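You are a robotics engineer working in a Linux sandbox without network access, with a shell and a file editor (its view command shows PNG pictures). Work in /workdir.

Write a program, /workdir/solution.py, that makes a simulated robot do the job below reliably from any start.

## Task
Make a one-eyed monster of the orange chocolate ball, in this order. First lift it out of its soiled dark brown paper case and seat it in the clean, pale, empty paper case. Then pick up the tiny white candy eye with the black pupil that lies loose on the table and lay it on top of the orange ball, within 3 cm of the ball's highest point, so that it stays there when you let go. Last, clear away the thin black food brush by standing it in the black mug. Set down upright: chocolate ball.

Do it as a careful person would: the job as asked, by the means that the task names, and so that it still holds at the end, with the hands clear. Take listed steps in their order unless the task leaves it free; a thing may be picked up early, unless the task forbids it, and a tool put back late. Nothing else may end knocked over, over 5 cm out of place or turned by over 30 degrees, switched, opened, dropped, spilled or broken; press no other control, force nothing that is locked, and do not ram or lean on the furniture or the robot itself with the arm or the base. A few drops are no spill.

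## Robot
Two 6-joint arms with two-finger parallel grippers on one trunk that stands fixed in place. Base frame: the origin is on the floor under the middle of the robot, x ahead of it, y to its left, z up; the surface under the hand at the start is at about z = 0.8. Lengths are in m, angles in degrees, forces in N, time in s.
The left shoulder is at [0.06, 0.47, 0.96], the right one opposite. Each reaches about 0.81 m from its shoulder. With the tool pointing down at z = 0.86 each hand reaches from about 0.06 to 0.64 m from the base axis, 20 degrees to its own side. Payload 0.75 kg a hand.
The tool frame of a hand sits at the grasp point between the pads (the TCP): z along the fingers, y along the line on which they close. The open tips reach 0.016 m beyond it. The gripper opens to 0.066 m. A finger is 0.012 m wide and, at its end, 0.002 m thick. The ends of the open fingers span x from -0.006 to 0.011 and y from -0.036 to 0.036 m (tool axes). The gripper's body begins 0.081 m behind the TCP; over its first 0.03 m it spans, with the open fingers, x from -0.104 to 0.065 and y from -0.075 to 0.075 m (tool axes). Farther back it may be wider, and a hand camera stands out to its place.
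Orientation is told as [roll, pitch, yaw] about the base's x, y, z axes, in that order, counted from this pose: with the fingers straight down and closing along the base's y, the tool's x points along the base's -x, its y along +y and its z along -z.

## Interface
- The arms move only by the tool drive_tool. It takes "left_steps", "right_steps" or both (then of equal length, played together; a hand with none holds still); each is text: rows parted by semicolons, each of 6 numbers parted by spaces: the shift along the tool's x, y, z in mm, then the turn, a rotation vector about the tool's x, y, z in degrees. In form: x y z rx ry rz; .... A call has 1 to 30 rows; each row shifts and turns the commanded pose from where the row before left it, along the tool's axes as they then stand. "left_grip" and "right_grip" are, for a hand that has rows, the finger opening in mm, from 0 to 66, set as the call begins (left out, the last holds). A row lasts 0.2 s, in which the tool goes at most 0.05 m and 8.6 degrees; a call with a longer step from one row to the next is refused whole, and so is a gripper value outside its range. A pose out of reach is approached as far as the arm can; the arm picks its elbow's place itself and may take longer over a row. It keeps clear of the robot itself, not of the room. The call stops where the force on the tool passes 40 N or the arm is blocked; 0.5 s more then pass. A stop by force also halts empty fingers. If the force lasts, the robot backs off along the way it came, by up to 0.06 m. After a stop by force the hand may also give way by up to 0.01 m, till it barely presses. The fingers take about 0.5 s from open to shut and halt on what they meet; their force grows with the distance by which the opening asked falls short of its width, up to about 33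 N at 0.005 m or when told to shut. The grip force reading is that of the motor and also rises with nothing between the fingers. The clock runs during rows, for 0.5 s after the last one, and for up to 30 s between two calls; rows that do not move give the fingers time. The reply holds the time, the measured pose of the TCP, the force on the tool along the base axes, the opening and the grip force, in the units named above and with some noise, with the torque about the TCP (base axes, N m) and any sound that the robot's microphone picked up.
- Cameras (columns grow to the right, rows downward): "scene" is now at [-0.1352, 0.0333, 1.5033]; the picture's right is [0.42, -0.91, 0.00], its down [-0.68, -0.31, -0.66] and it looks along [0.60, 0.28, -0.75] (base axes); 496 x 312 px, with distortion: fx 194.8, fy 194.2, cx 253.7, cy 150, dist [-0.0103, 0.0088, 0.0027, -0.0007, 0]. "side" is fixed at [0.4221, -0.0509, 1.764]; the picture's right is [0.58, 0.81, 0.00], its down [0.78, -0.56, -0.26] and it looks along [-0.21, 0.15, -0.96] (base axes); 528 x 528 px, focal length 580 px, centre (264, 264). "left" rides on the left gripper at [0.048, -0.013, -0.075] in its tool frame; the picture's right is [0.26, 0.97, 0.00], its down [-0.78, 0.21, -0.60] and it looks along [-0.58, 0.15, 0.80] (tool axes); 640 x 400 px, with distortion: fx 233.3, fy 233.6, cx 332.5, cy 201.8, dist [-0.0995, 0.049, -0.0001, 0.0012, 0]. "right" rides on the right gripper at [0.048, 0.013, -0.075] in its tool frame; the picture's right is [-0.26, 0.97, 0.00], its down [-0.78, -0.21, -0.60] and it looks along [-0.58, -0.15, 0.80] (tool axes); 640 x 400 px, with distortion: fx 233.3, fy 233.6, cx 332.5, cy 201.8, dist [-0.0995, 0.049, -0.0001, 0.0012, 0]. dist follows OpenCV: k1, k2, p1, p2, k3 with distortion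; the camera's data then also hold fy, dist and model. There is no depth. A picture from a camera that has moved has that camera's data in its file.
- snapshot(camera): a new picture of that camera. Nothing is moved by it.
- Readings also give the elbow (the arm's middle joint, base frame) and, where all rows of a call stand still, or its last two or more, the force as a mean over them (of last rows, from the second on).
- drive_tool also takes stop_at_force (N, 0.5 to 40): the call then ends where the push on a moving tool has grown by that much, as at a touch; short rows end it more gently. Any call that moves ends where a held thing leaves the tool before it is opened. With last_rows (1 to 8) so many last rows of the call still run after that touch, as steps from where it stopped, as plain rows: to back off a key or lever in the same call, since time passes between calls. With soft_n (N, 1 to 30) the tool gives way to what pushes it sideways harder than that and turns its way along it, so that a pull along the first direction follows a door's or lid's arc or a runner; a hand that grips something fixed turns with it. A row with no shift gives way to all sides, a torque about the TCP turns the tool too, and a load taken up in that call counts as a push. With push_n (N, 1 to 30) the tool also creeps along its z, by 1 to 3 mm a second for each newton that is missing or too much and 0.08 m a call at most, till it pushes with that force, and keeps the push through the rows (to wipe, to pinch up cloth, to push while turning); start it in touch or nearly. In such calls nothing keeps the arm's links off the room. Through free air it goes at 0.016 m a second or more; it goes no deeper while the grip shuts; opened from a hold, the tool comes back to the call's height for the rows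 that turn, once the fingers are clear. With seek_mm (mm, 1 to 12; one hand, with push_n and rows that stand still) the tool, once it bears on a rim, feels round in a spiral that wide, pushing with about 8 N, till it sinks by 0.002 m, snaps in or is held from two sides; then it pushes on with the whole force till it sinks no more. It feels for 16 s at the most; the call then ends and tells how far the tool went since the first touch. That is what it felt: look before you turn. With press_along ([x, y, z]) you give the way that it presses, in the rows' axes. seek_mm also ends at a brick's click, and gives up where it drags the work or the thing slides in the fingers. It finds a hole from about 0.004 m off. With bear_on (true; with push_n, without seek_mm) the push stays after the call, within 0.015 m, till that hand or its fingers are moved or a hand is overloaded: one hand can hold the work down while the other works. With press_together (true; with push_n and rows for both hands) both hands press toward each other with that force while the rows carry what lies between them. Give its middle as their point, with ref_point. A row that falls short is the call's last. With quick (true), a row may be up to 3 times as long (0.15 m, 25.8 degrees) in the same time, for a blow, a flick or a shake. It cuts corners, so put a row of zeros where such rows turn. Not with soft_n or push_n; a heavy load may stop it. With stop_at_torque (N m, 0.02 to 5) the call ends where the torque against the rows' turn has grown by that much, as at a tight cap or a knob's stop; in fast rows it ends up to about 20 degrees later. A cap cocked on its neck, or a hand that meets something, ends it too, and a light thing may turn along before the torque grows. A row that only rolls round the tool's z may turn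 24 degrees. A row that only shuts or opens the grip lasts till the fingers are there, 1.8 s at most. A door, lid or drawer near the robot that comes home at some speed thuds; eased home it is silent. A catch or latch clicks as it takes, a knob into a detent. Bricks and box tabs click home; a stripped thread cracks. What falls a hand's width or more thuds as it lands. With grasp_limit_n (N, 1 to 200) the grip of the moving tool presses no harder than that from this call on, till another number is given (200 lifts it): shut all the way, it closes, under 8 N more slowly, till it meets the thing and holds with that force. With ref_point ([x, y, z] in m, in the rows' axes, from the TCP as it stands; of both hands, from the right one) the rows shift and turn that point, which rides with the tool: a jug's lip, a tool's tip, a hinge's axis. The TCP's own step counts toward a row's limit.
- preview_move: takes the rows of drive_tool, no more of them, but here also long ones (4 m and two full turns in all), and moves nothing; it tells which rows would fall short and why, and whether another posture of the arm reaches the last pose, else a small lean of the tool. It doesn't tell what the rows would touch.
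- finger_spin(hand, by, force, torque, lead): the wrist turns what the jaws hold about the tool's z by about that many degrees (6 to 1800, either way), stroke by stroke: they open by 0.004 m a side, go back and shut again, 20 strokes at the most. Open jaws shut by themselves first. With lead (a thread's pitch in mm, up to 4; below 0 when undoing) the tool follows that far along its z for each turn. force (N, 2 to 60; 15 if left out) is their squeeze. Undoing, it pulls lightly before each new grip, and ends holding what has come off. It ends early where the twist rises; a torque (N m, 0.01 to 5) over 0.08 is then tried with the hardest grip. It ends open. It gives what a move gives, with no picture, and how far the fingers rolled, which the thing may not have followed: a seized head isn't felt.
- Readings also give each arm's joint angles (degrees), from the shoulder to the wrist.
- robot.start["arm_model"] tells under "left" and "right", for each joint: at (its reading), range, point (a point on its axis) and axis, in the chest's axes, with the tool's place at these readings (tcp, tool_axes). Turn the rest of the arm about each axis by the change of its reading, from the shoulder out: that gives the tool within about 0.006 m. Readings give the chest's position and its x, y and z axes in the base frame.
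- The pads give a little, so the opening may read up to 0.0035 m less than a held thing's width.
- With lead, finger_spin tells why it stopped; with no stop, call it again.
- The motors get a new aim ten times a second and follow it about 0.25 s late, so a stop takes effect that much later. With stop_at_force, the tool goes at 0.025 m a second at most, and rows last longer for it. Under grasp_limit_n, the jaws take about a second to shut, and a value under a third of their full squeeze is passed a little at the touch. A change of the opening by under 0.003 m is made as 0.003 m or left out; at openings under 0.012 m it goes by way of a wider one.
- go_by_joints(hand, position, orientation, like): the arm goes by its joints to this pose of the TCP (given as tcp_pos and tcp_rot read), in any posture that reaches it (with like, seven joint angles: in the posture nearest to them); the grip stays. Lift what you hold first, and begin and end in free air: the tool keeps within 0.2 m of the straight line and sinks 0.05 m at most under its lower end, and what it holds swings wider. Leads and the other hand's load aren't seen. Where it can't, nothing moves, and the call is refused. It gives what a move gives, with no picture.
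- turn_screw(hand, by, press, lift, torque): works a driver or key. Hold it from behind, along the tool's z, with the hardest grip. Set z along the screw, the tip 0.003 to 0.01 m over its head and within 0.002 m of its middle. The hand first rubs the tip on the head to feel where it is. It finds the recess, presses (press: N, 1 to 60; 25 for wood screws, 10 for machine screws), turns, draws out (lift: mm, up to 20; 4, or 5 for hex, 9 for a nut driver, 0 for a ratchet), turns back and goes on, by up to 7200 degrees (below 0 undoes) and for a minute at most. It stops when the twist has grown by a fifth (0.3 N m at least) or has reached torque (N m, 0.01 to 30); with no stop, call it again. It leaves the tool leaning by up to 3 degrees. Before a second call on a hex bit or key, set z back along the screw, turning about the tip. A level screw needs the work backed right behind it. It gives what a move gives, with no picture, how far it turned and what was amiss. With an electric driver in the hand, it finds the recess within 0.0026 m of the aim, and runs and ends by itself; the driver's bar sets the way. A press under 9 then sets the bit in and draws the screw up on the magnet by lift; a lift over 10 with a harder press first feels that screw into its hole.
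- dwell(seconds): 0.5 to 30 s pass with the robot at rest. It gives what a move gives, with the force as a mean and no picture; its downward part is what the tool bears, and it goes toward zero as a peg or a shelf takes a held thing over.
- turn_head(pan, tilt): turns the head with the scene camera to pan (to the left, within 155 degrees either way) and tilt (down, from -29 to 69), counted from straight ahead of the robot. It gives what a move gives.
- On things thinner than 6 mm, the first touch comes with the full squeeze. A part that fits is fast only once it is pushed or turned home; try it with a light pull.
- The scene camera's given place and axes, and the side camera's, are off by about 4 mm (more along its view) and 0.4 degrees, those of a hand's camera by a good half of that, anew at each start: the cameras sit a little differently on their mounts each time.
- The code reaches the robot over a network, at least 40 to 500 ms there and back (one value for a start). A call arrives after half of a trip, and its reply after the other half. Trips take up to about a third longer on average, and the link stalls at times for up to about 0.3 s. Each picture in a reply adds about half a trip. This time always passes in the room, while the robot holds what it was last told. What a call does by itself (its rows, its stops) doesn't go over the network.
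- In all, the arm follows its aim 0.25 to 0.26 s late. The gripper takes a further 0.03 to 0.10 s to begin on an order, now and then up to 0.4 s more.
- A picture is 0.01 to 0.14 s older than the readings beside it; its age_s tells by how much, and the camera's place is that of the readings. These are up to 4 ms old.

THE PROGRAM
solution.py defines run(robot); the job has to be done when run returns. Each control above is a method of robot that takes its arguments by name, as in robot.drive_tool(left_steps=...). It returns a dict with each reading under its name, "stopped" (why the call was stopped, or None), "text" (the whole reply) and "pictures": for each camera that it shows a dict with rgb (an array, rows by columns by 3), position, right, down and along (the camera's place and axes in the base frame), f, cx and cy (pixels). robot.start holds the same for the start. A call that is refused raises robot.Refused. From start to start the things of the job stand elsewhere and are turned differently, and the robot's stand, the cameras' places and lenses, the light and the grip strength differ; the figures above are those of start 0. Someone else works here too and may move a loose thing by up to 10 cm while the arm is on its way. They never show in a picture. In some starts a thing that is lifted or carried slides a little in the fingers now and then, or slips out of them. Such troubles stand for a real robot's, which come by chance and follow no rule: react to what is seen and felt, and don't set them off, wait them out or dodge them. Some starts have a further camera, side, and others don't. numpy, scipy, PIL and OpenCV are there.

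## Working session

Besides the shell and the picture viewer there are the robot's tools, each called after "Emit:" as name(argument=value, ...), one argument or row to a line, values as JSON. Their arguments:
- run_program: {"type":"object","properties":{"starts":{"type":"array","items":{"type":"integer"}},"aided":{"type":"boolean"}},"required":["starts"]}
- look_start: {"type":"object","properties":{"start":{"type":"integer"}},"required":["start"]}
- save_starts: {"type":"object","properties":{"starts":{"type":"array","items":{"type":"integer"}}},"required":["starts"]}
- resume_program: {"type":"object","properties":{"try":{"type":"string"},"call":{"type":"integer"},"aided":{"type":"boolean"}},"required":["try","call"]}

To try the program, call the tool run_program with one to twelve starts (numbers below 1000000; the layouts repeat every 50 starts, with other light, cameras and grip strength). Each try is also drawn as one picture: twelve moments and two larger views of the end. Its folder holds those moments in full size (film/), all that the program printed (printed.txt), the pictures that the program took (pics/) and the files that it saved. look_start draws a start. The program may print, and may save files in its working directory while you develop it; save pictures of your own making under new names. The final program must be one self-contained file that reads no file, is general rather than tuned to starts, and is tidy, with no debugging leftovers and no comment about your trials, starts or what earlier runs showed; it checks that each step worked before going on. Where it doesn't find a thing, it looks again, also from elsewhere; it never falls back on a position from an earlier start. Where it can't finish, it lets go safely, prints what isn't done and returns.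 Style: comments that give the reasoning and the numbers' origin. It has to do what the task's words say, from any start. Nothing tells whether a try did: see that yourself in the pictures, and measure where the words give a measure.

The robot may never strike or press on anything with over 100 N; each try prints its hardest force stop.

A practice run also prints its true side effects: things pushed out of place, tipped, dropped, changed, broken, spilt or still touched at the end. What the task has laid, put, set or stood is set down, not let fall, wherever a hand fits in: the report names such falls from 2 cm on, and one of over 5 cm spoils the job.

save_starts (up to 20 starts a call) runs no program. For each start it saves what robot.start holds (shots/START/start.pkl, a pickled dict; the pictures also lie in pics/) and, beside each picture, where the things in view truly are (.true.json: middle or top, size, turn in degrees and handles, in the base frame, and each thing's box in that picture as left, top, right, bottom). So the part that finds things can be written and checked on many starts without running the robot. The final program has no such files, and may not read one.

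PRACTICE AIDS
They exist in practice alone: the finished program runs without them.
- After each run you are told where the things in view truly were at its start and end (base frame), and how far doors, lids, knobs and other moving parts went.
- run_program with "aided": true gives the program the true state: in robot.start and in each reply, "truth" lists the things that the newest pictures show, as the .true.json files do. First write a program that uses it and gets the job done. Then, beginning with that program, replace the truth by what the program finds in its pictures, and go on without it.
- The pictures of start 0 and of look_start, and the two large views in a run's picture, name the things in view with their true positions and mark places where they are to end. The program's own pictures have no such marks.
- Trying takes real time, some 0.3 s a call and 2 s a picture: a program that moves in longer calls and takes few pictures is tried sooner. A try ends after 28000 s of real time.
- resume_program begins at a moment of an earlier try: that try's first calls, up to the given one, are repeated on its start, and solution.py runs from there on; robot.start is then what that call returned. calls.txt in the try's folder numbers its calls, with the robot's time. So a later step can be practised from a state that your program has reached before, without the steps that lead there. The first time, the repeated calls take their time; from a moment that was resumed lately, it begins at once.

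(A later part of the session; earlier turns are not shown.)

```bash
cd /workdir && cat src/d_arm.py src/e_cal.py
```

```text
# ---------------------------------------------------------------- one arm

JOINTS = [0, 1, 3, 4, 5, 6]     # the third of the seven readings is a joint that this arm lacks
LEVERS = np.array([0.6, 0.6, 0.45, 0.2, 0.2, 0.08])     # roughly, from each joint to the tips
# The share of a miss that goes into a joint's friction band. The joints that carry no weight
# have narrow, steady bands; the others change with the posture.
LEARNING = np.array([0.0, 0.7, 0.6, 0.0, 0.5, 0.0])


def finger_corners(opening, depths):
    """For each finger, the corners of its cross sections at these depths behind the tips."""
    return np.array([[[x, side * (opening / 2 + y), -d] for d in depths
                      for x in (TIP_HALF + FLARE_NEAR * d, -TIP_HALF - FLARE_FAR * d)
                      for y in (0.0, TIP_THICK + FLARE_OUT * d)] for side in (-1, 1)])


class Chain:
    """The arm's kinematics, from the robot's own model. Its last three axes meet in the wrist."""

    def __init__(self, model, chest):
        self.limits = np.radians(model["range"])[JOINTS]
        self.points = np.array(model["point"])[JOINTS] + chest
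        self.axes = unit(np.array(model["axis"])[JOINTS])
        self.tool = rot(rotvec(np.transpose(model["tool_axes"])))
        self.tcp = np.array(model["tcp"]) + chest
        # Restate the model for all joints at zero.
        self.tcp, self.tool, self.points, self.axes = self.walk(-np.radians(model["at"])[JOINTS])
        self.shoulder = self.points[1]
        self.upper = self.points[2] - self.shoulder
        self.fore = self.points[4] - self.points[2]
        self.wrist = self.tool.T @ (self.points[4] - self.tcp)
        self.straight = angle_about(self.axes[2], self.fore, self.upper)

    def walk(self, q):
        turn, shift, points, axes = np.eye(3), np.zeros(3), [], []
        for point, axis, angle in zip(self.points, self.axes, q):
            points.append(turn @ point + shift)
            axes.append(turn @ axis)
            turn = turn @ rot(axis * angle)
            shift = points[-1] - turn @ point
        return turn @ self.tcp + shift, turn @ self.tool, np.array(points), np.array(axes)

    def pose(self, q):
        return self.walk(q)[:2]

    def jacobian(self, q):
        tcp, _, points, axes = self.walk(q)
        return np.vstack([np.cross(axes, tcp - points).T, axes.T])

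    def solve(self, tcp, tool):
        """Joint angles with the elbow up and the wrist bent down, or None out of reach."""
        a = self.axes
        reach = tcp + tool @ self.wrist - self.shoulder
        upper, fore = np.linalg.norm(self.upper), np.linalg.norm(self.fore)
        bend = (reach @ reach - upper ** 2 - fore ** 2) / (2 * upper * fore)
        if abs(bend) > 1:
            return None
        q = np.zeros(6)
        q[0] = angle_about(a[0], np.cross(a[1], UP), reach)
        q[2] = self.straight + np.arccos(bend)
        q[1] = angle_about(a[1], self.upper + rot(a[2] * q[2]) @ self.fore,
                           rot(-a[0] * q[0]) @ reach)
        rest = (rot(a[0] * q[0]) @ rot(a[1] * q[1]) @ rot(a[2] * q[2])).T @ tool @ self.tool.T
        q[4] = np.arccos(np.clip(a[3] @ rest @ a[5] * np.sign(a[3] @ a[5]), -1, 1))
        q[3] = angle_about(a[3], rot(a[4] * q[4]) @ a[5], rest @ a[5])
        q[5] = angle_about(a[5], a[4], (rot(a[3] * q[3]) @ rot(a[4] * q[4])).T @ rest @ a[4])
        return q


class Arm:
    """One arm with its camera. Joint angles here are readings; poses are calibrated ones."""

    def __init__(self, robot, side):
        self.robot, self.side = robot, side
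        self.sign = 1 if side == "left" else -1
        start = robot.start
        self.chain = Chain(start["arm_model"][side], np.array(start["chest position"]))
        self.offsets = np.zeros(6)      # true joint angles less their readings
        self.tip = TIP.copy()           # the fingertips' true place on the wrist
        # A joint starts to move when its aim lies this far below or above it. The shoulder's band
        # is wide and lopsided since it carries the arm. Every free move updates these guesses.
        self.band = np.radians([[-0.12, -1.8, -0.75, -0.2, -0.55, -0.2],
                                [0.12, 0.3, 0.15, 0.2, 0.2, 0.2]])
        self.take(start)
        self.aim = self.q.copy()
        view = View(start["pictures"][side])
        tcp, tool = self.chain.pose(self.q)
        self.lens_place = tool.T @ (view.place - tcp) - TIP     # the camera, seen from the tips
        self.lens_axes = rot(rotvec(tool.T @ view.axes))

    def take(self, reply):
        """Note a reply's readings. The TCP is read finer than the joints, so it refines them."""
        q = np.radians(reply[self.side + "_joint angles"])[JOINTS]
        roll, pitch, yaw = np.radians(reply[self.side + "_tcp_rot"])
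        tool = rot(UP * yaw) @ rot([0, pitch, 0]) @ rot([roll, 0, 0]) @ attitude(0, 0)
        tcp, rough = self.chain.pose(q)
        miss = np.r_[reply[self.side + "_tcp_pos"] - tcp, rotvec(tool @ rough.T)]
        # Weights are one over the readings' steps: 0.1 mm, 0.1 degrees.
        weight = np.repeat([1e4, 573.0], 3)
        rows = np.vstack([self.chain.jacobian(q) * weight[:, None], np.eye(6) * 573.0])
        self.q = q + np.linalg.lstsq(rows, np.r_[miss * weight, np.zeros(6)], rcond=None)[0]
        self.opening = reply[self.side + "_opening"]
        self.squeeze = reply[self.side + "_finger_force"]

    def pose(self, q=None):
        tcp, tool = self.chain.pose((self.q if q is None else q) + self.offsets)
        return tcp + tool @ self.tip, tool

    def joints(self, tip, tool):
        """Readings at which the fingertips have this pose, or None if the arm can't take it well."""
        q = self.chain.solve(tip - tool @ self.tip, tool)
        if q is None:
            return None
        q = q - self.offsets
        return q if self.leeway(q) > 0 else None

    def leeway(self, q):
        """How far the joints are from their stops and from a stretched elbow or a straight wrist.

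        4 degrees are kept in hand at the stops for the friction bands; near the two singular
        postures small steps of the tool would take large ones of the joints.
        """
        limits = self.chain.limits
        return min((q - limits[:, 0]).min() - np.radians(4), (limits[:, 1] - q).min() - np.radians(4),
                   q[2] - self.chain.straight - np.radians(14), q[4] - np.radians(12))

    def bearing(self, point):
        """The yaw at which the hand points away from its shoulder."""
        return np.arctan2(*(point - self.chain.shoulder)[1::-1])

    # ------------------------------------------------------------ motion

    def jump(self, q):
        """Go through free air by the joints. This also tells where the aim is after a stop."""
        tcp, tool = self.chain.pose(q)
        turn = tool @ attitude(0, 0).T
        angles = [np.arctan2(turn[2, 1], turn[2, 2]), -np.arcsin(turn[2, 0]),
                  np.arctan2(turn[1, 0], turn[0, 0])]
        self.take(self.robot.go_by_joints(
            hand=self.side, position=tcp.tolist(), orientation=np.degrees(angles).tolist(),
            like=np.degrees(np.insert(q, 2, 0.0)).tolist()))
        self.aim = q.copy()

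    def send(self, aims, **options):
        """Play joint aims as rows of drive_tool, which allows 30 rows of 50 mm and 8.6 degrees."""
        rows, aim = [], self.aim
        tcp, tool = self.chain.pose(aim)
        for goal in aims:
            end, end_tool = self.chain.pose(goal)
            parts = int(max(np.linalg.norm(end - tcp) / 0.045,
                            np.linalg.norm(rotvec(tool.T @ end_tool)) / np.radians(7.8))) + 1
            for q in np.linspace(aim, goal, parts + 1)[1:]:
                end, end_tool = self.chain.pose(q)
                row = np.r_[tool.T @ (end - tcp) * 1000, np.degrees(rotvec(tool.T @ end_tool))]
                rows.append((" ".join("%.4f" % value for value in row), q))
                tcp, tool = end, end_tool
            aim = goal
        for first in range(0, len(rows), 30):
            part = rows[first:first + 30]
            reply = self.robot.drive_tool(
                **{self.side + "_steps": "; ".join(text for text, _ in part)}, **options)
            self.take(reply)
            self.aim = part[-1][1].copy()
            if reply["stopped"]:
                self.aim = self.q.copy()
                raise Trouble("the %s arm was stopped: %s" % (self.side, reply["stopped"]))

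    def follow(self, path, free=True):
        """Go along joint waypoints, one a row, with each joint's aim led by its friction band.

        With free false the hand may touch something, so nothing is learnt about the bands.
        """
        last, lead, aims = self.q, self.aim - self.q, []
        way = np.zeros(6, int)
        for q in path:
            # A step that moves the tips by under 0.5 mm isn't worth crossing a band for.
            moving = np.abs(q - last) * LEVERS > 0.0005
            way = np.where(moving, np.sign(q - last), way).astype(int)
            lead = np.where(way > 0, self.band[1], np.where(way < 0, self.band[0], lead))
            if not aims:
                aims.append(last + lead)    # take up the slack first, so that all start together
            last = np.where(moving, q, last)
            aims.append(last + lead)
        self.send(aims + aims[-1:] * 2)     # two still rows let the joints come to rest
        if free:
            for joint in np.nonzero(way * LEARNING)[0]:
                edge = int(way[joint] > 0)
                lag = np.clip(self.aim[joint] - self.q[joint], -np.radians(3.5), np.radians(3.5))
                self.band[edge, joint] += LEARNING[joint] * (lag - self.band[edge, joint])
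            self.band.sort(axis=0)

    def line(self, tip, tool, step):
        """Joint waypoints for a straight move of the fingertips, step apart."""
        here, now = self.pose()
        turn = rotvec(tool @ now.T)
        count = int(max(np.linalg.norm(tip - here) / step, np.linalg.norm(turn) / np.radians(6))) + 1
        path = []
        for part in np.arange(1, count + 1) / count:
            turned = rot(turn * part) @ now
            q = self.chain.solve(here + (tip - here) * part - turned @ self.tip, turned)
            if q is None or self.leeway(q - self.offsets) < -np.radians(3.5):
                raise Trouble("the %s arm can't go straight there" % self.side)
            path.append(q - self.offsets)
        return path

    def slide(self, tip, tool=None, step=0.012, within=None, free=True):
        """Move straight; with within, correct until the fingertips are that near."""
        tool = self.pose()[1] if tool is None else tool
        self.follow(self.line(tip, tool, step), free)
        for _ in range(3 if within else 0):
            if np.linalg.norm(self.pose()[0] - tip) < within:
                break
            self.follow(self.line(tip, tool, step), free)

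    def grip(self, mm, newtons=200):
        """Set the opening. Under a force limit the jaws need a second to shut, hence six rows."""
        self.send([self.aim] * 6, **{self.side + "_grip": mm, "grasp_limit_n": newtons})

    # ------------------------------------------------------------ the hand camera

    def mount(self, view, q):
        tip, tool = self.pose(q)
        view.place, view.axes = tip + tool @ self.lens_place, tool @ self.lens_axes

    def look(self):
        view = View(self.robot.snapshot(camera=self.side)["pictures"][self.side])
        view.arm, view.q, view.opening = self, self.q.copy(), self.opening
        self.mount(view, self.q)
        self.mask_fingers(view)
        return view

    def mask_fingers(self, view):
        """Blank out the fingers, as far back as the camera sees them."""
        tip, tool = self.pose(view.q)
        view.free[:] = 1
        for corners in finger_corners(view.opening, (0.0, 0.08)):
            edges = np.linspace(corners[:, None], corners[None], 9).reshape(-1, 3)
            pixels = np.clip(view.pixels(tip + edges @ tool.T), -2000, 2000)
            cv2.fillConvexPoly(view.free, cv2.convexHull(pixels.astype(np.int32)), 0)
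        view.free = cv2.erode(view.free, disc(4))


# ---------------------------------------------------------------- calibration

def finger_outline(opening):
    """Points on the three edges that outline each fingertip, their directions and a point inside."""
    points, along, inside = [], [], []
    for side in (-1, 1):
        near = np.array([TIP_HALF, side * (opening / 2 + 0.00015), 0.0])
        far = near * [-1, 1, 1]
        edges = ((near, far - near, np.linspace(0.3, 0.7, 4)),
                 (far, 0.03 * np.array([-FLARE_FAR, side * FLARE_IN, -1]), np.linspace(0.15, 0.9, 10)),
                 (near + [0, side * TIP_THICK, 0], 0.02 * np.array([FLARE_NEAR, side * FLARE_OUT, -1]),
                  np.linspace(0.2, 0.9, 10)))
        for first, direction, parts in edges:
            points += [first + direction * part for part in parts]
            along += [direction * 0.01] * len(parts)
            inside += [[0.002, side * (opening / 2 + 0.0015), -0.01]] * len(parts)
    return np.array(points), np.array(along), np.array(inside)


def calibrate_mount(arm, views):
    """Fit the camera's place on the hand to the outline of the black fingers in its pictures."""
    place, axes = arm.lens_place, arm.lens_axes
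    spread = np.repeat([0.002, np.radians(0.2)], 3)     # the mount's stated error

    def seen(view, points, x):
        view.place, view.axes = place + x[:3] * spread[:3], rot(x[3:] * spread[3:]) @ axes
        return view.pixels(points)

    x = np.zeros(6)
    for reach in (18, 9, 5, 3):     # px; 18 covers three times the stated error
        found = []
        for view in views:
            points, along, inside = finger_outline(view.opening)
            pixels = seen(view, points, x)
            across = unit((seen(view, points + along, x) - pixels) @ [[0, 1], [-1, 0]])
            across *= np.sign(((pixels - seen(view, inside, x)) * across).sum(1))[:, None]
            steps = np.arange(-reach - 3, reach + 3.1, 0.25)
            profiles = sample(view.rgb[..., 0], pixels[:, None] + across[:, None] * steps[:, None])
            # The edge is a rise out of black within 5 px; only bright backgrounds count.
            rise = (profiles[:, 20:] - profiles[:, :-20]) * (profiles[:, :-20] < 75)
            edge = steps[0] + 0.25 * half_way(profiles[..., None], rise.argmax(1), 20)
            good = rise.max(1) > 80
            found.append((view, points[good], (pixels + across * edge[:, None])[good], across[good]))

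        def misses(x):
            return np.concatenate([0.3 * x] + [((seen(view, points, x) - pixels) * across).sum(1)
                                               for view, points, pixels, across in found])

        x = least_squares(misses, x, loss="soft_l1", f_scale=0.3).x
    fitting = np.sum(np.abs(misses(x)[6:]) < 0.7)
    if fitting < 40:
        raise Trouble("the %s fingertips don't show clearly in their camera" % arm.side)
    arm.lens_place, arm.lens_axes = place + x[:3] * spread[:3], rot(x[3:] * spread[3:]) @ axes
    for view in views:
        arm.mount(view, view.q)
        arm.mask_fingers(view)


def table_matches(views, step, reach):
    """Spots of the table's pattern that two views share: (view, its ray, other view, its ray).

    The views are compared as seen from above, where they differ by little more than a shift
    of up to reach. Rays are in the cameras' own axes.
    """
    grid = level_grid((0.2, 0.76, -0.5, 0.6), TABLE, step)
    half, reach = 12, int(reach / step)
    plans = []
    for view in views:
        plan, valid = view.plan(np.log(view.grey), grid)
        ray = grid - view.place
        valid &= np.hypot(ray[..., 0], ray[..., 1]) < -1.7 * ray[..., 2]    # steeper than 30 degrees
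        pattern = (blur(plan, 1.0, valid) - blur(plan, 5.0, valid)) * valid     # without the shadows
        plans.append((pattern, cv2.erode(valid.astype(np.uint8), np.ones((2 * half + 1,) * 2),
                                         borderValue=0)))
    matches = []
    for i, (pattern, valid) in enumerate(plans):
        corners = cv2.goodFeaturesToTrack(pattern, 120, 0.002, half, mask=valid, blockSize=9)
        for j, (other, other_valid) in enumerate(plans[:i] if corners is not None else []):
            other = np.pad(other, reach)
            pairs = []
            for c, r in corners[:, 0].astype(int):
                if not other_valid[r, c]:
                    continue
                fit = cv2.matchTemplate(other[r - half:r + half + 2 * reach + 1,
                                              c - half:c + half + 2 * reach + 1],
                                        pattern[r - half:r + half + 1, c - half:c + half + 1],
                                        cv2.TM_CCOEFF_NORMED)
                _, best, _, (u, v) = cv2.minMaxLoc(fit)
                if best < 0.75 or not (0 < u < 2 * reach and 0 < v < 2 * reach):
                    continue
                # A parabola through the peak gives the fraction of a cell.
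                shift = [k - reach + (a - b) / (2 * (a + b - 2 * best) - 1e-9) for k, a, b in
                         ((v, fit[v - 1, u], fit[v + 1, u]), (u, fit[v, u - 1], fit[v, u + 1]))]
                pairs.append([grid[r, c], grid[r, c] + np.r_[shift, 0] * step])
            matches += [(i, (a - views[i].place) @ views[i].axes, j,
                         (b - views[j].place) @ views[j].axes) for a, b in pairs]
    return [np.array(column) for column in zip(*matches)]


def calibrate_joints(arms, views):
    """Find the joints' offsets at which all views agree on where the table's pattern lies.

    Returns the median disagreement that is left.
    """
    # What to expect: the wrists carry most of the stated 2 to 6 degrees, the tips some millimetres.
    spread = np.r_[np.radians([1, 1, 1, 3, 3, 3]), [0.002] * 3]

    def adopt(x):
        for arm, values in zip(arms, x.reshape(-1, 9) * spread):
            arm.offsets, arm.tip = values[:6], TIP + values[6:]
        for view in views:
            view.arm.mount(view, view.q)

    def spots(index, rays):
        places = np.array([view.place for view in views])[index]
        rays = np.einsum("nij,nj->ni", np.array([view.axes for view in views])[index], rays)
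        return places[:, :2] + rays[:, :2] * (TABLE - places[:, 2:]) / rays[:, 2:]

    x = np.concatenate([np.r_[arm.offsets, arm.tip - TIP] / spread for arm in arms])
    # Six degrees at 0.4 m shift the pattern by 40 mm. Things that stand up from the table give
    # false matches, which the tightening loss leaves out.
    for step, reach, scales in ((0.002, 0.05, (8, 3, 1.5)), (0.002, 0.016, (2, 1)),
                                (0.001, 0.005, (0.5,))):
        matches = table_matches(views, step, reach)
        if not matches or len(matches[0]) < 60:
            raise Trouble("the hand cameras share too little of the table's pattern")

        def misses(x):
            adopt(x)
            return 1000 * (spots(*matches[:2]) - spots(*matches[2:]))

        for scale in scales:
            for _ in range(3):
                weight = 1 / np.sqrt(scale ** 2 + (misses(x) ** 2).sum(1, keepdims=True))
                weight *= weight * scale
                x = least_squares(lambda x: np.r_[x, (misses(x) * weight).ravel()], x, max_nfev=4).x
        left = np.median(np.linalg.norm(misses(x), axis=1)) / 1000
    return left
```

```bash
cd /workdir && cat src/g_room.py src/h_job.py src/z_dev.py
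```

```text
# ---------------------------------------------------------------- keeping clear

def hand_points(opening):
    """Points on the gripper's skin, from its tips in tool axes, at most 25 mm apart."""
    fingers = finger_corners(opening, (0.0, 0.006, 0.013, 0.022, 0.035, 0.055, 0.08)).reshape(-1, 3)
    # The body's stated box, continued back to the wrist, and the camera that stands out from it.
    box = itertools.product(np.linspace(-0.104, 0.065, 8), np.linspace(-0.075, 0.075, 7),
                            (-0.081, -0.105, -0.13, -0.155))
    camera = itertools.product((0.048, 0.065), (-0.035, 0.0, 0.035), (-0.068,))
    return np.vstack([fingers, np.array(list(box) + list(camera)) - TIP])


class Room:
    """Where the things were last seen, and how near a hand comes to them."""

    def __init__(self):
        self.at = {}                        # by name: a middle, or the two ends of the brush
        self.handle = np.ones(36, bool)     # the directions in which the mug's handle may lie

    def posts(self, without):
        """The things as upright cylinders with a padding: x, y, radius, top, padding."""
        shapes = {"ball": (0, BALL_Z, BALL_R), "soiled case": (CASE_R + 0.001, CASE_Z, 0),
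                  "clean case": (CASE_R + 0.001, CASE_Z, 0), "mug": (MUG_R, MUG_Z, 0),
                  "eye": (EYE_R, TABLE + EYE_H, 0), "brush": (0, BRUSH_Z, 0.004)}
        posts = []
        for name, place in self.at.items():
            if name not in without:
                spots = np.linspace(*place, 24) if name == "brush" else [place]
                posts += [(*spot[:2], *shapes[name]) for spot in spots]
        if "mug" in self.at:
            posts += [(*spot[:2], 0, TABLE + 0.066, 0.02)
                      for spot in self.at["mug"] + 0.058 * circle(36)[self.handle]]
        return np.array(posts).reshape(-1, 5)

    def clearance(self, tip, tool, points, without=()):
        """The least gap between these points of a hand and the room, less what they may be off.

        That is 2 mm at the fingertips and grows by 3 degrees' worth with the distance from them.
        The last 15 mm of the fingers may come down on the table.
        """
        far = np.linalg.norm(points * [1, 0, 1], axis=1)
        x, y, z = (tip + points @ tool.T).T
        gaps = np.minimum(np.where(far > 0.015, z - TABLE, 1),
                          np.maximum(BACK_X - x, z - BACK_Z))
        posts = self.posts(without)
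        if len(posts):
            aside = np.hypot(x[:, None] - posts[:, 0], y[:, None] - posts[:, 1]) - posts[:, 2]
            above = z[:, None] - posts[:, 3]
            outside = np.hypot(np.maximum(aside, 0), np.maximum(above, 0))
            depth = np.minimum(np.maximum(aside, above), 0)
            gaps = np.minimum(gaps, (outside + depth - posts[:, 4]).min(1))
        return (gaps - 0.002 - 0.05 * far).min()

    def merit(self, arm, poses, points, without=()):
        """How well an arm can take all these poses: below 0 not at all, 1 with room to spare.

        Enough to spare is 8 mm from the things and 8 degrees from the joints' limits.
        """
        merit = 1.0
        for tip, tool in poses:
            q = arm.joints(tip, tool)
            if q is None:
                return -9.0
            merit = min(merit, arm.leeway(q) / np.radians(8),
                        self.clearance(tip, tool, points, without) / 0.008)
        return merit


# ---------------------------------------------------------------- the job

# Fingertip poses of the left hand (x, y, z, yaw, lean in degrees) from which its camera covers
# its half of the zone; the right hand's are mirrored. They differ enough to tell the joints'
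# errors apart, and keep 65 mm above the mug, since the arm isn't calibrated yet.
SURVEY = [(0.30, 0.35, 1.00, 0, -12), (0.28, 0.15, 0.99, -20, -15), (0.35, 0.15, 1.00, 5, -6),
          (0.41, 0.21, 0.98, -20, 0), (0.42, 0.13, 0.97, -50, 25), (0.36, 0.27, 0.96, 10, 25),
          (0.46, 0.35, 0.97, -65, 5)]
PARK = (0.30, 0.45, 1.05, 0, 0)
MIRROR_Y = 0.05     # the middle of the things

FINDERS = {"ball": find_balls, "clean case": find_cases, "mug": find_mugs, "eye": find_pupils,
           "brush": find_brushes}


def posture(arm, x, y, z, yaw, lean):
    return arm.joints(np.array([x, MIRROR_Y + arm.sign * (y - MIRROR_Y), z]),
                      attitude(np.radians(arm.sign * yaw), np.radians(lean)))


def middle_of(place):
    return place.reshape(-1, 3).mean(0)


def stand_off(tip, tool):
    """Where a hand waits and looks: what lies at tip is then well inside the camera's picture."""
    return tip - 0.045 * tool[:, 2] + 0.015 * tool[:, 0] + 0.035 * UP


class Job:
    def __init__(self, robot):
        self.robot, self.room = robot, Room()
        self.arms = [Arm(robot, "right"), Arm(robot, "left")]

    # ------------------------------------------------------------ getting about

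    def travel(self, arm, goal, load=None):
        """Go by the joints, raising the arm at the shoulder on the way as far as it takes."""
        points = hand_points(arm.opening) if load is None else np.vstack([hand_points(arm.opening), load])

        def gap(q):
            return self.room.clearance(*arm.pose(q), points)

        enough = min(0.02, gap(arm.q), gap(goal)) - 0.002
        for raised in np.radians([0, 4, 8, 14, 22, 32]):
            up = np.eye(6)[1] * raised
            path = []
            for a, b in itertools.pairwise([arm.q, arm.q - up, goal - up, goal]):
                path += list(np.linspace(a, b, int(np.ceil(np.max(np.abs(b - a) * LEVERS) / 0.035)) + 1)[1:])
            if all(gap(q) >= enough for q in path):
                return arm.follow(path)
        raise Trouble("the %s arm finds no free way" % arm.side)

    def park(self, arm):
        if np.abs(posture(arm, *PARK) - arm.q).max() > np.radians(5):
            self.travel(arm, posture(arm, *PARK))

    def hover(self, arm, tip, tool, load=None):
        """Bring one hand to a pose in free air, with the other out of its way."""
        self.park(self.arms[arm is self.arms[0]])
        goal = arm.joints(tip, tool)
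        if goal is None:
            raise Trouble("the %s arm doesn't reach" % arm.side)
        self.travel(arm, goal, load)

    # ------------------------------------------------------------ looking

    def survey(self):
        views = []
        for arm in self.arms:
            arm.jump(posture(arm, *PARK))
        for arm in self.arms:
            own = []
            for pose in SURVEY:
                self.travel(arm, posture(arm, *pose))
                own.append(arm.look())
            self.park(arm)
            calibrate_mount(arm, own)
            views += own
        print("# cal", calibrate_joints(self.arms, views))
        for name, find in FINDERS.items():
            found = [(*sight, view) for view in views for sight in find(view)]
            if found:
                self.room.at[name] = max(found, key=lambda sight: sight[0])[1]
            if name == "mug":
                for _, place, view in found:
                    if apart(place, self.room.at[name]) < 0.01:
                        self.room.handle &= handle_places(place, view)
        self.room.at["ball"] = at_height(self.room.at["ball"], BALL_Z)
        self.room.at["soiled case"] = self.room.at["ball"].copy()
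        print("# found", self.room.at, self.room.handle * 1)

    def measure(self, arm, name, view=None):
        """Look at a thing that should be before the camera, and note where it is."""
        view, before = view or arm.look(), self.room.at[name]
        sights = FINDERS[name](view, around(middle_of(before), 0.14))
        if not sights:
            raise Trouble("the %s isn't where it was" % name)
        self.room.at[name] = sights[0][1]
        print("# measure", name, sights[0][0], 1000 * sights[0][1], 1000 * (sights[0][1] - before))
        return sights[0][1]

    # ------------------------------------------------------------ planning

    def plan_transfer(self, start, end, grasp, openings, without):
        """The arm and tool axes for taking a thing from start to end without tipping it.

        grasp gives the fingertips' place for a thing's place and tool axes. The lean has to be
        the same at both ends; the least one that reaches leaves the hand the most room.
        """
        options = []
        for arm, lean in itertools.product(self.arms, range(10, 60, 5)):
            choices = []
            for place, opening, skip in zip((start, end), openings, without):
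                points, scored = hand_points(opening), []
                for turn in range(-60, 61, 10):
                    tool = attitude(arm.bearing(place) + np.radians(turn), np.radians(lean))
                    tip = grasp(place, tool)
                    poses = [(tip + 0.045 * UP, tool), (tip, tool), (stand_off(tip, tool), tool)]
                    scored.append((self.room.merit(arm, poses, points, skip) - abs(turn) / 500, tool))
                choices.append(max(scored, key=lambda choice: choice[0]))
            options.append((min(choices[0][0], choices[1][0]) - lean / 100, lean, arm, choices))
        merit, lean, arm, choices = max(options, key=lambda option: option[0])
        print("# plan", arm.side, lean, merit, choices[0][0], choices[1][0])
        if merit + lean / 100 < -0.15:
            raise Trouble("neither hand can reach both places")
        return arm, choices[0][1], choices[1][1]

    def touch_down(self, arm, tip, tool):
        """Lower the fingertips to tip, and on in 2 mm steps until they lag 2 mm behind.

        The arm is so soft that this lag presses with under 1 N.
        """
        for depth in (0.002, 0.004, 0.006, 0.008):
            arm.slide(tip - depth * UP, tool, step=0.005, free=False)
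            print("# touch", depth, 1000 * (arm.pose()[0] - tip))
            if arm.pose()[0][2] > tip[2] - depth + 0.002:
                return
        raise Trouble("the fingers don't meet what should be there")

    # ------------------------------------------------------------ the ball

    def move_ball(self):
        room = self.room

        def grasp(ball, tool):
            return at_height(ball, BALL_Z) + tool @ [-0.001, 0, 0.0065]

        skip = ("ball", "soiled case", "clean case")
        arm, pick, put = self.plan_transfer(room.at["ball"], room.at["clean case"], grasp,
                                            (0.066, 0.066), (skip[:2], skip))
        self.hover(arm, stand_off(grasp(room.at["clean case"], put), put), put)
        self.measure(arm, "clean case")
        self.hover(arm, stand_off(grasp(room.at["ball"], pick), pick), pick)
        ball = self.measure(arm, "ball")
        arm.slide(grasp(ball, pick) + 0.02 * UP, pick, within=0.0015)
        ball = self.measure(arm, "ball")
        tip = ball + pick @ [-0.001, 0, 0.0065]
        arm.slide(tip + 0.018 * UP, pick, within=0.001)
        print("# above", 1000 * (arm.pose()[0] - tip))
        arm.slide(tip, pick, step=0.004, free=False)
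        print("# down", 1000 * (arm.pose()[0] - tip))
        self.measure(arm, "ball")
        arm.grip(0, 5)
        print("# grip", arm.opening, arm.squeeze, 1000 * (arm.pose()[0] - tip))
        self.measure(arm, "ball")
        arm.slide(arm.pose()[0] + 0.045 * UP, pick, step=0.006)
        ball = self.measure(arm, "ball")
        print("# lifted", arm.opening, arm.squeeze, 1000 * (ball - arm.pose()[0]) @ arm.pose()[1])
        arm.slide(grasp(room.at["clean case"], put) + 0.045 * UP, put)
        view = arm.look()
        room.at["ball"] = room.at["clean case"]
        ball = self.measure(arm, "ball", view)
        held = (ball - arm.pose()[0]) @ arm.pose()[1]
        print("# carried", arm.opening, arm.squeeze, 1000 * held, find_cases(view))
        tip = at_height(room.at["clean case"], BALL_Z) - put @ held
        arm.slide(tip + 0.02 * UP, put, within=0.0015)
        arm.look()
        self.touch_down(arm, tip, put)
        arm.look()
        arm.grip(FULL_OPEN)
        arm.slide(arm.pose()[0] + 0.025 * UP, put, step=0.005, free=False)
        arm.slide(stand_off(tip, put), put)
        self.measure(arm, "ball")

    # ------------------------------------------------------------ the eye

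    def place_eye(self):
        room = self.room

        def grasp(base, tool):
            """The tips' lowest corners are level with the eye's base, just behind its middle."""
            low = np.sign(-tool[2, 0]) * TIP_HALF * tool[:, 0]
            return base - low * [0.5, 0.5, 1]

        top = at_height(room.at["ball"], BALL_Z + BALL_R)
        arm, pick, put = self.plan_transfer(at_height(room.at["eye"], TABLE), top, grasp,
                                            (0.024, 0.024), (("eye",), ("eye", "ball")))
        self.hover(arm, stand_off(grasp(at_height(room.at["eye"], TABLE), pick), pick), pick)
        arm.grip(24)
        eye = self.measure(arm, "eye")
        arm.slide(grasp(at_height(eye, TABLE), pick) + 0.012 * UP, pick, within=0.0015)
        eye = self.measure(arm, "eye")
        tip = grasp(at_height(eye, TABLE), pick)
        arm.slide(tip + 0.008 * UP, pick, within=0.001)
        self.touch_down(arm, tip, pick)
        eye = self.measure(arm, "eye")
        print("# eye in hand", 1000 * (eye - arm.pose()[0]) @ arm.pose()[1])
        arm.grip(0, 6)
        print("# grip", arm.opening, arm.squeeze, 1000 * (arm.pose()[0] - tip))
        arm.look()
        arm.slide(arm.pose()[0] + 0.02 * UP, pick, step=0.005, free=False)
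        print("# lifted", arm.opening, arm.squeeze)
        arm.look()
        arm.slide(stand_off(tip, pick), pick)
        self.hover(arm, stand_off(grasp(top, put), put), put)
        ball = self.measure(arm, "ball")
        arm.slide(grasp(ball + BALL_R * UP, put) + 0.012 * UP, put, within=0.0015)
        arm.look()
        tip = grasp(ball + BALL_R * UP, put)
        self.touch_down(arm, tip, put)
        arm.look()
        arm.grip(24)
        arm.look()
        arm.slide(arm.pose()[0] + 0.02 * UP, put, step=0.004, free=False)
        arm.slide(stand_off(tip, put), put)
        view = arm.look()
        room.at.pop("eye")
        print("# eye on ball", [(c, 1000 * (p - ball)) for c, p in find_pupils(view, around(ball, 0.04), ball[2] + BALL_R + EYE_H)])

    # ------------------------------------------------------------ the brush

    def stow_brush(self):
        room = self.room
        options = []
        ends = room.at["brush"]
        for arm, held, sign, lean in itertools.product(self.arms, (0, 1), (1, -1), (0, 10, 20, 30, 40)):
            way = unit(ends[1 - held] - ends[held])
            pick = attitude(np.arctan2(sign * way[1], sign * way[0]), np.radians(sign * lean))
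            spot = ends[held] + GRIP_AT * way
            tip = at_height(spot, TABLE) - sign * TIP_HALF * pick[:, 0] * [0.5, 0.5, 1]
            merit = room.merit(arm, [(tip, pick), (stand_off(tip, pick), pick), (tip + 0.045 * UP, pick)],
                               hand_points(0.024), ("brush",))
            if merit < -0.5:
                continue
            foot = (ends[1 - held] - tip) @ pick
            for turn in range(-180, 180, 15):
                put = attitude(arm.bearing(room.at["mug"]) + np.radians(turn), np.radians(sign * (lean + 22 - 90)))
                down = put @ (way @ pick)
                end = at_height(room.at["mug"] + down * 0.044 / -down[2], MUG_FLOOR) - put @ foot
                rest = room.merit(arm, [(end, put), (end + 0.115 * UP, put)], hand_points(0.024), ("brush",))
                options.append((min(merit, rest) - 0.3 * held - abs(turn) / 500 - abs(lean - 20) / 200 - (sign < 0) * 0.1, arm, held, sign, lean, turn, pick, put))
        merit, arm, held, sign, lean, turn, pick, put = max(options, key=lambda option: option[0])
        print("# plan", arm.side, merit, held, sign, lean, turn)

        def grasp(ends):
            spot = ends[held] + GRIP_AT * unit(ends[1 - held] - ends[held])
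            return at_height(spot, TABLE) - sign * TIP_HALF * pick[:, 0] * [0.5, 0.5, 1]

        def look():
            before = room.at["brush"]
            ends = self.measure(arm, "brush")
            if (ends[1] - ends[0]) @ (before[1] - before[0]) < 0:
                ends = room.at["brush"] = ends[::-1]
            return ends

        self.hover(arm, stand_off(grasp(ends), pick), pick)
        arm.grip(24)
        ends = look()
        arm.slide(grasp(ends) + 0.015 * UP, pick, within=0.0015)
        arm.look()
        tip = grasp(ends)
        self.touch_down(arm, tip, pick)
        arm.look()
        arm.grip(0, 20)
        print("# grip", arm.opening, arm.squeeze)
        load = (np.linspace(*ends, 12) - tip) @ pick
        foot, down = (ends[1 - held] - tip) @ pick, put @ (unit(ends[1 - held] - ends[held]) @ pick)
        arm.slide(arm.pose()[0] + 0.03 * UP, pick, step=0.006, free=False)
        arm.look()
        room.at.pop("brush")
        arm.slide(stand_off(tip, pick), pick)
        end = at_height(room.at["mug"] + down * 0.044 / -down[2], MUG_FLOOR) - put @ foot
        self.hover(arm, end + 0.115 * UP, put, load)
        print("# carried", arm.opening, arm.squeeze, find_mugs(arm.look()), room.at["mug"])
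        self.robot.snapshot(camera="scene")
        arm.slide(end + 0.012 * UP, put)
        arm.look()
        arm.slide(end, put, step=0.004, free=False)
        print("# in", 1000 * (arm.pose()[0] - end))
        arm.grip(24)
        arm.look()
        arm.slide(end - 0.05 * put[:, 2] + 0.02 * UP, put)
        arm.look()
        self.park(arm)
        self.robot.snapshot(camera="scene")


GRIP_AT = 0.035


def run(robot):
    np.set_printoptions(precision=2, suppress=True, linewidth=200)
    job = Job(robot)
    robot.turn_head(pan=5, tilt=52)
    job.survey()
    for step in (job.move_ball, job.place_eye, job.stow_brush):
        try:
            step()
        except Trouble as trouble:
            print(step.__name__, trouble)
            return


_run = run
def run(robot):
    import pickle, traceback
    log = []
    class W:
        start = robot.start
        Refused = robot.Refused
        def __getattr__(s, name):
            def call(**kw):
                try:
                    r = getattr(robot, name)(**kw)
                except robot.Refused as e:
                    log.append((name, kw, e.args)); raise
                log.append((name, kw, r)); return r
            return call
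    import sys, io
    out = open('out.txt', 'w'); so = sys.stdout; sys.stdout = out
    try:
        _run(W())
    finally:
        sys.stdout = so; out.close()
        pickle.dump((robot.start, log), open('log.pkl', 'wb'))
        print(''.join(l for l in open('out.txt') if not l.startswith('#'))[-600:])
```

```bash
cd /workdir && cat src/f1_ball.py src/f2_eye.py src/f3_case.py src/f4_brush.py
```

```text
# ---------------------------------------------------------------- finding the ball

def orange(rgb):
    """The ball's colour: the wood has over half as much green as red, and twice this much blue."""
    red, green, blue = np.moveaxis(rgb, -1, 0)
    return (green < 0.47 * red) & (blue < 0.16 * red) & (red > 70)


def fit_ball(view, way):
    """Fit a sphere to the outline near where way (from the camera) puts it.

    Returns the corrected way and the share of the whole outline that was seen and fits.
    """
    turns = np.linspace(0, 2 * np.pi, 120, endpoint=False)
    for slack in (0.3, 0.12, 0.05):
        axis, size = unit(way), np.arcsin(min(BALL_R / np.linalg.norm(way), 0.7))
        first = unit(np.cross(axis, view.axes[:, 1]))
        out = np.outer(np.cos(turns), first) + np.outer(np.sin(turns), np.cross(axis, first))
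        reach = slack * size * view.f + 5       # px; an edge is up to 5 px wide
        angles = size + np.arange(-reach, reach, 0.25) / view.f
        points = view.place + np.cos(angles)[:, None] * axis + np.sin(angles)[:, None] * out[:, None]
        profiles = view.sample(view.rgb, points)
        redness = profiles @ [1.0, -1.0, -1.0]
        drop = (redness[:, :-20] - redness[:, 20:]) * orange(profiles[:, :-20])
        starts = drop.argmax(1)
        edges = angles[0] + 0.25 * half_way(profiles, starts, 20) / view.f
        rays = np.cos(edges)[:, None] * axis + np.sin(edges)[:, None] * out
        rays = rays[(drop.max(1) > 25) & view.shows(view.place + rays)]
        if len(rays) < 20:
            return way, 0.0

        def misses(way):
            size = np.arcsin(min(BALL_R / np.linalg.norm(way), 0.7))
            return (np.arccos(np.clip(rays @ unit(way), -1, 1)) - size) * view.f

        way = least_squares(misses, way, loss="cauchy", f_scale=0.5, x_scale=0.001).x
    return way, np.sum(np.abs(misses(way)) < 0.8) / len(turns)


def find_balls(view, zone=ZONE):
    """Orange balls as (share of the outline that fits, middle); the size tells the distance."""
    mask = (orange(blur(view.rgb, 0.7)) * view.free).astype(np.uint8)
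    mask = cv2.morphologyEx(mask, cv2.MORPH_CLOSE, disc(2))
    _, labels, stats, _ = cv2.connectedComponentsWithStats(mask)
    balls = []
    for blob in 1 + np.argsort(-stats[1:, cv2.CC_STAT_AREA])[:4]:
        if stats[blob, cv2.CC_STAT_AREA] < 100:
            break
        rays = view.rays(np.argwhere(labels == blob)[:, ::-1])
        axis = unit(rays.mean(0))
        # A disc's radius is the root of twice its mean squared distance from the middle.
        size = np.sqrt(2 * np.mean(np.arccos(np.clip(rays @ axis, -1, 1)) ** 2))
        way, share = fit_ball(view, axis * BALL_R / np.sin(size))
        middle = view.place + way
        # The distance is good to a tenth, and the ball is either on the table or in a hand.
        far = np.linalg.norm(way)
        if share > 0.35 and (abs(middle[2] - BALL_Z) < 0.1 * far or far < 0.125) and in_zone(middle, zone):
            balls.append((share, middle))
    return sorted(balls, key=lambda ball: -ball[0])


# ---------------------------------------------------------------- finding the eye

def find_pupils(view, zone=ZONE, z=TABLE + EYE_H):
    """Small dark dots at height z as (clearness, place), the clearest first.

    In this light the white of the eye looks just like the wood, so only the pupil stands out.
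    A dot is clear if it is much darker than the darkest spot on a ring round it, and that spot
    little darker than the ring's mean: lines, crossings of the lace and knots all fail at this.
    """
    step = 0.0005
    grid = level_grid(zone, z, step)
    plan, valid = view.plan(view.grey, grid)
    plan = blur(plan, 0.0006 / step) * valid
    kernel = ring(0.0042 / step)
    darkest = cv2.erode(plan, kernel, borderValue=0)
    mean = cv2.filter2D(plan, -1, kernel / kernel.sum()) + 1
    clearness = (2 * darkest - plan - mean) / mean
    # A pupil has to be 3 px across, and on something light: shadows take away up to a half.
    clearness *= valid & (np.linalg.norm(grid - view.place, axis=-1) < view.f * PUPIL_R / 1.4)
    clearness *= mean > 0.3 * view.wood()
    dots = []
    for r, c in peaks(clearness, 0.14, 10):
        window = np.s_[r - 7:r + 8, c - 7:c + 8]
        weight = np.maximum(darkest[r, c] + plan[r, c] - 2 * plan[window], 0) * disc(7)
        place = np.tensordot(weight, grid[window], 2) / weight.sum()
        # Threads that run outward from the dot, past where the white would end, count against it.
        dots.append((clearness[r, c] - 3 * view.threads(place, 0.008), place))
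    return sorted((dot for dot in dots if dot[0] > 0.14), key=lambda dot: -dot[0])


# ---------------------------------------------------------------- finding the clean case and the mug

def fit_circle(view, middle, radius, edges):
    """Fit a level circle to the places where edges(profiles) finds it along outward lines.

    Returns the middle, the share of the circle that shows, and the share that also fits.
    """
    out = circle(120)
    radii = radius + np.arange(-0.009, 0.0091, 0.00025)
    for _ in range(2):
        points = middle + out[:, None] * radii[:, None]
        shown = view.shows(points[:, ::18]).all(1)
        index, clear = edges(view.sample(view.rgb, points))
        found = (middle + out * (radii[0] + 0.00025 * index)[:, None])[shown & clear]
        if len(found) < 15:
            return middle, shown.mean(), 0.0

        def misses(xy):
            return 1000 * (np.linalg.norm(found[:, :2] - xy, axis=1) - radius)

        middle = np.r_[least_squares(misses, middle[:2], loss="cauchy", x_scale=0.001).x, middle[2]]
    return middle, shown.mean(), np.sum(np.abs(misses(middle[:2])) < 2) / len(out)


def case_edges(profiles):
    """Going outward, the paper's shaded inside gives way to something at least a seventh lighter."""
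    # The mean over five lines, two pleats, evens out the teeth of the rim.
    light = uniform_filter1d(profiles @ [0.0, 1.0, 1.5] + 10, 5, axis=0, mode="wrap")
    rise = np.log(light[:, 24:] / light[:, :-24])
    return half_way(light[..., None], rise.argmax(1), 24), rise.max(1) > 0.14


def find_cases(view, zone=ZONE):
    """Pale paper cases as (share of the rim that fits, middle of the rim), the clearest first."""
    step = 0.0015
    grid = level_grid(np.add(zone, [-0.05, 0.05, -0.05, 0.05]), CASE_Z, step)
    plan, valid = view.plan(np.log(view.rgb @ np.float32([0, 1, 1.5]) + 10), grid)
    slope = np.stack(np.gradient(blur(plan, 1.2, valid)), -1)
    # Faint and strong edges get the same vote, for the circles that they run round.
    slope *= (valid / (np.linalg.norm(slope, axis=-1) + 0.03))[..., None]
    kernel = ring(CASE_R / step)
    outward = np.indices(kernel.shape) - len(kernel) // 2
    votes = sum(cv2.filter2D(slope[..., k], -1, outward[k] * kernel / (kernel.sum() * CASE_R / step))
                for k in (0, 1))
    cases = []
    for r, c in peaks(votes * in_zone(grid, zone).astype(np.float32), 0.12, 12)[:6]:
        middle, shown, fitting = fit_circle(view, grid[r, c], CASE_R, case_edges)
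        if fitting < max(0.25, 0.6 * shown):
            continue
        inside, outside = middle + np.vstack([0.02 * circle(60), 0.03 * circle(60)]), middle + 0.048 * circle(60)
        inside, outside = (view.sample(view.rgb, part[view.shows(part)]) for part in (inside, outside))
        if not len(inside) or not len(outside):
            continue
        # The paper keeps about 0.45 of the table's green and 0.35 of its blue. The soiled case
        # and the mug are far darker, the ball has no blue, and the lace is full of threads.
        red, green, blue = np.median(inside, 0) / np.percentile(outside, 70, 0)
        if 0.27 < green < 0.7 and 0.17 < blue < 0.9 * red and view.threads(middle, 0.025) < 0.07:
            cases.append((fitting, middle))
    return sorted(cases, key=lambda case: -case[0])


def rim_edges(profiles):
    """The mug's rim is a pale line, lighter than what lies 3 mm to either side."""
    light = np.log(profiles @ [0.0, 1.0, 1.5] + 10)
    ridge = light[:, 12:-12] - np.maximum(light[:, :-24], light[:, 24:])
    return 12 + ridge.argmax(1), ridge.max(1) > 0.08


def find_mugs(view, zone=ZONE):
    """Dark mugs with a pale rim, as (share of the rim that fits, its middle), the clearest first."""
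    step = 0.001
    grid = level_grid(np.add(zone, [-0.05, 0.05, -0.05, 0.05]), MUG_Z, step)
    plan, valid = view.plan(np.log(view.rgb @ np.float32([0, 1, 1.5]) + 10), grid)
    ridge = cv2.morphologyEx(blur(plan, 0.8), cv2.MORPH_TOPHAT, disc(0.004 / step))
    kernel = ring(RIM_R / step)
    votes = cv2.filter2D(np.minimum(ridge / 0.2, 1) * valid, -1, kernel / kernel.sum())
    mugs = []
    for r, c in peaks(votes * in_zone(grid, zone).astype(np.float32), 0.25, 15)[:8]:
        middle, shown, fitting = fit_circle(view, grid[r, c], RIM_R, rim_edges)
        body = np.vstack([at_height(middle, z) + 0.025 * circle(12) for z in (TABLE + 0.02, TABLE + 0.05)])
        body = view.sample(view.grey, body[view.shows(body)])
        if (fitting > max(0.3, 0.55 * shown) and len(body) and np.median(body) < 0.45 * view.wood()
                and view.threads(middle, 0.025) < 0.07):
            mugs.append((fitting, middle))
    return sorted(mugs, key=lambda mug: -mug[0])


def handle_places(mug, view):
    """Which of 36 directions the mug's handle may lie in: all but those where the table shows."""
    arc = np.array([[0.06, 0.076], [0.072, 0.055], [0.064, 0.035]])     # from the axis, above the table
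    points = at_height(mug, TABLE) + circle(36)[:, None] * arc[:, :1] + UP * arc[:, 1:]
    # The handle is 10 mm thick and each point may be 4 mm off, so look all round it.
    near = points[:, :, None] + 0.004 * np.vstack([np.eye(3), -np.eye(3)])
    light = (view.sample(view.grey, near) > 0.55 * view.wood()) & view.shows(near)
    return ~light.all(2).any(1)


# ---------------------------------------------------------------- finding the brush

def trace_brush(view, point, way):
    """Follow a dark line on the table from a point on it, both ways.

    Returns (length seen, [bristle end, handle end]), or None if it can't be the brush.
    """
    along, across = np.arange(-0.17, 0.17, 0.001), np.arange(-0.009, 0.0091, 0.0005)
    for reach in (0.025, 0.06, 0.17):
        side = np.cross(UP, way)
        strip = point + along[:, None, None] * way + across[:, None] * side
        grey = uniform_filter1d(view.sample(view.grey, strip), 3, axis=0)
        ground = np.minimum(grey[:, :5].mean(1), grey[:, -5:].mean(1))
        open_table = view.shows(strip[:, ::18]).all(1) & (ground > 0.3 * view.wood())
        dark = np.maximum(0.92 - grey / ground[:, None], 0)
        width = dark.sum(1) * 0.5   # mm of black: 4 at the brush's waist, 1 at its point
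        runs = label(binary_closing(open_table & (width > 0.7), np.ones(7)))[0]
        run = np.nonzero(runs == np.bincount(runs[150:190], np.minimum(runs[150:190], 1)).argmax())[0]
        fit = run[(np.abs(along[run]) < reach) & open_table[run] & (width[run] > 0.7)]
        if len(fit) < 20:
            return None
        centres = dark[fit] ** 2 @ across / (dark[fit] ** 2).sum(1)
        line = least_squares(lambda x: 1000 * (x[0] + x[1] * along[fit] - centres), [0, 0],
                             loss="cauchy", f_scale=0.5)
        point, way = point + side * line.x[0], unit(way + side * line.x[1])
    length, waist = along[run[-1]] - along[run[0]], np.percentile(width[run], 75)
    # The lace's threads are thinner, bent, and swell by 2 mm wherever others cross them.
    swell = np.percentile(np.abs(np.diff(width[run[::4]])), 85)
    if not (0.045 < length < BRUSH_L + 0.015 and 2.4 < waist < 7 and swell < 0.8
            and np.percentile(np.abs(line.fun), 80) < 0.6):
        return None
    # An end is the brush's own if bare table follows it; else it is hidden or over the edge.
    own = [open_table[max(run[0] - 6, 0):run[0]].all(), open_table[run[-1]:run[-1] + 6].all()]
    if not any(own) or (all(own) and length < BRUSH_L - 0.025):
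        return None
    middle = np.mean(np.array([along[run[0]] + BRUSH_L / 2, along[run[-1]] - BRUSH_L / 2])[own])
    # Near the bristles it has half the width of its waist, near the other end over 0.8 of it.
    stout = np.where(own, [width[run[8:25]].mean() / waist, width[run[-25:-8]].mean() / waist], 0.7)
    ends = point + np.outer(middle + np.array([-0.5, 0.5]) * BRUSH_L, way)
    return length, ends[np.argsort(stout)]


def find_brushes(view, zone=ZONE):
    """Thin, straight, black things on the table as (length seen, both ends), the longest first."""
    step = 0.002
    grid = level_grid(zone, BRUSH_Z, step)
    plan, valid = view.plan(blur(view.grey, 1.0), grid)
    plan, cells = plan * valid, np.indices(plan.shape).astype(np.float32)
    best, ways = np.zeros_like(plan), np.zeros(plan.shape + (3,))
    for way in circle(72)[:36]:
        # A line is darker than the table 8 mm to both sides of it, over 44 mm of its length.
        shift = np.float32([-way[1], way[0]])[:, None, None] * 0.008 / step
        ground = np.minimum(*(cv2.remap(plan, *(cells + sign * shift)[::-1], cv2.INTER_LINEAR)
                              for sign in (-1, 1)))
        dark = np.clip(1 - plan / (ground + 1), -0.3, 1) * valid * (ground > 0.3 * view.wood())
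        kernel = cv2.line(np.zeros((23, 23), np.float32), np.int32(11.5 - 11 * way[1::-1]),
                          np.int32(11.5 + 11 * way[1::-1]), 1)
        score = cv2.filter2D(dark, -1, kernel / kernel.sum())
        ways[score > best], best = way, np.maximum(score, best)
    traced = [trace_brush(view, grid[r, c], ways[r, c]) for r, c in peaks(best, 0.3, 15)[:6]]
    return sorted(filter(None, traced), key=lambda brush: -brush[0])
```

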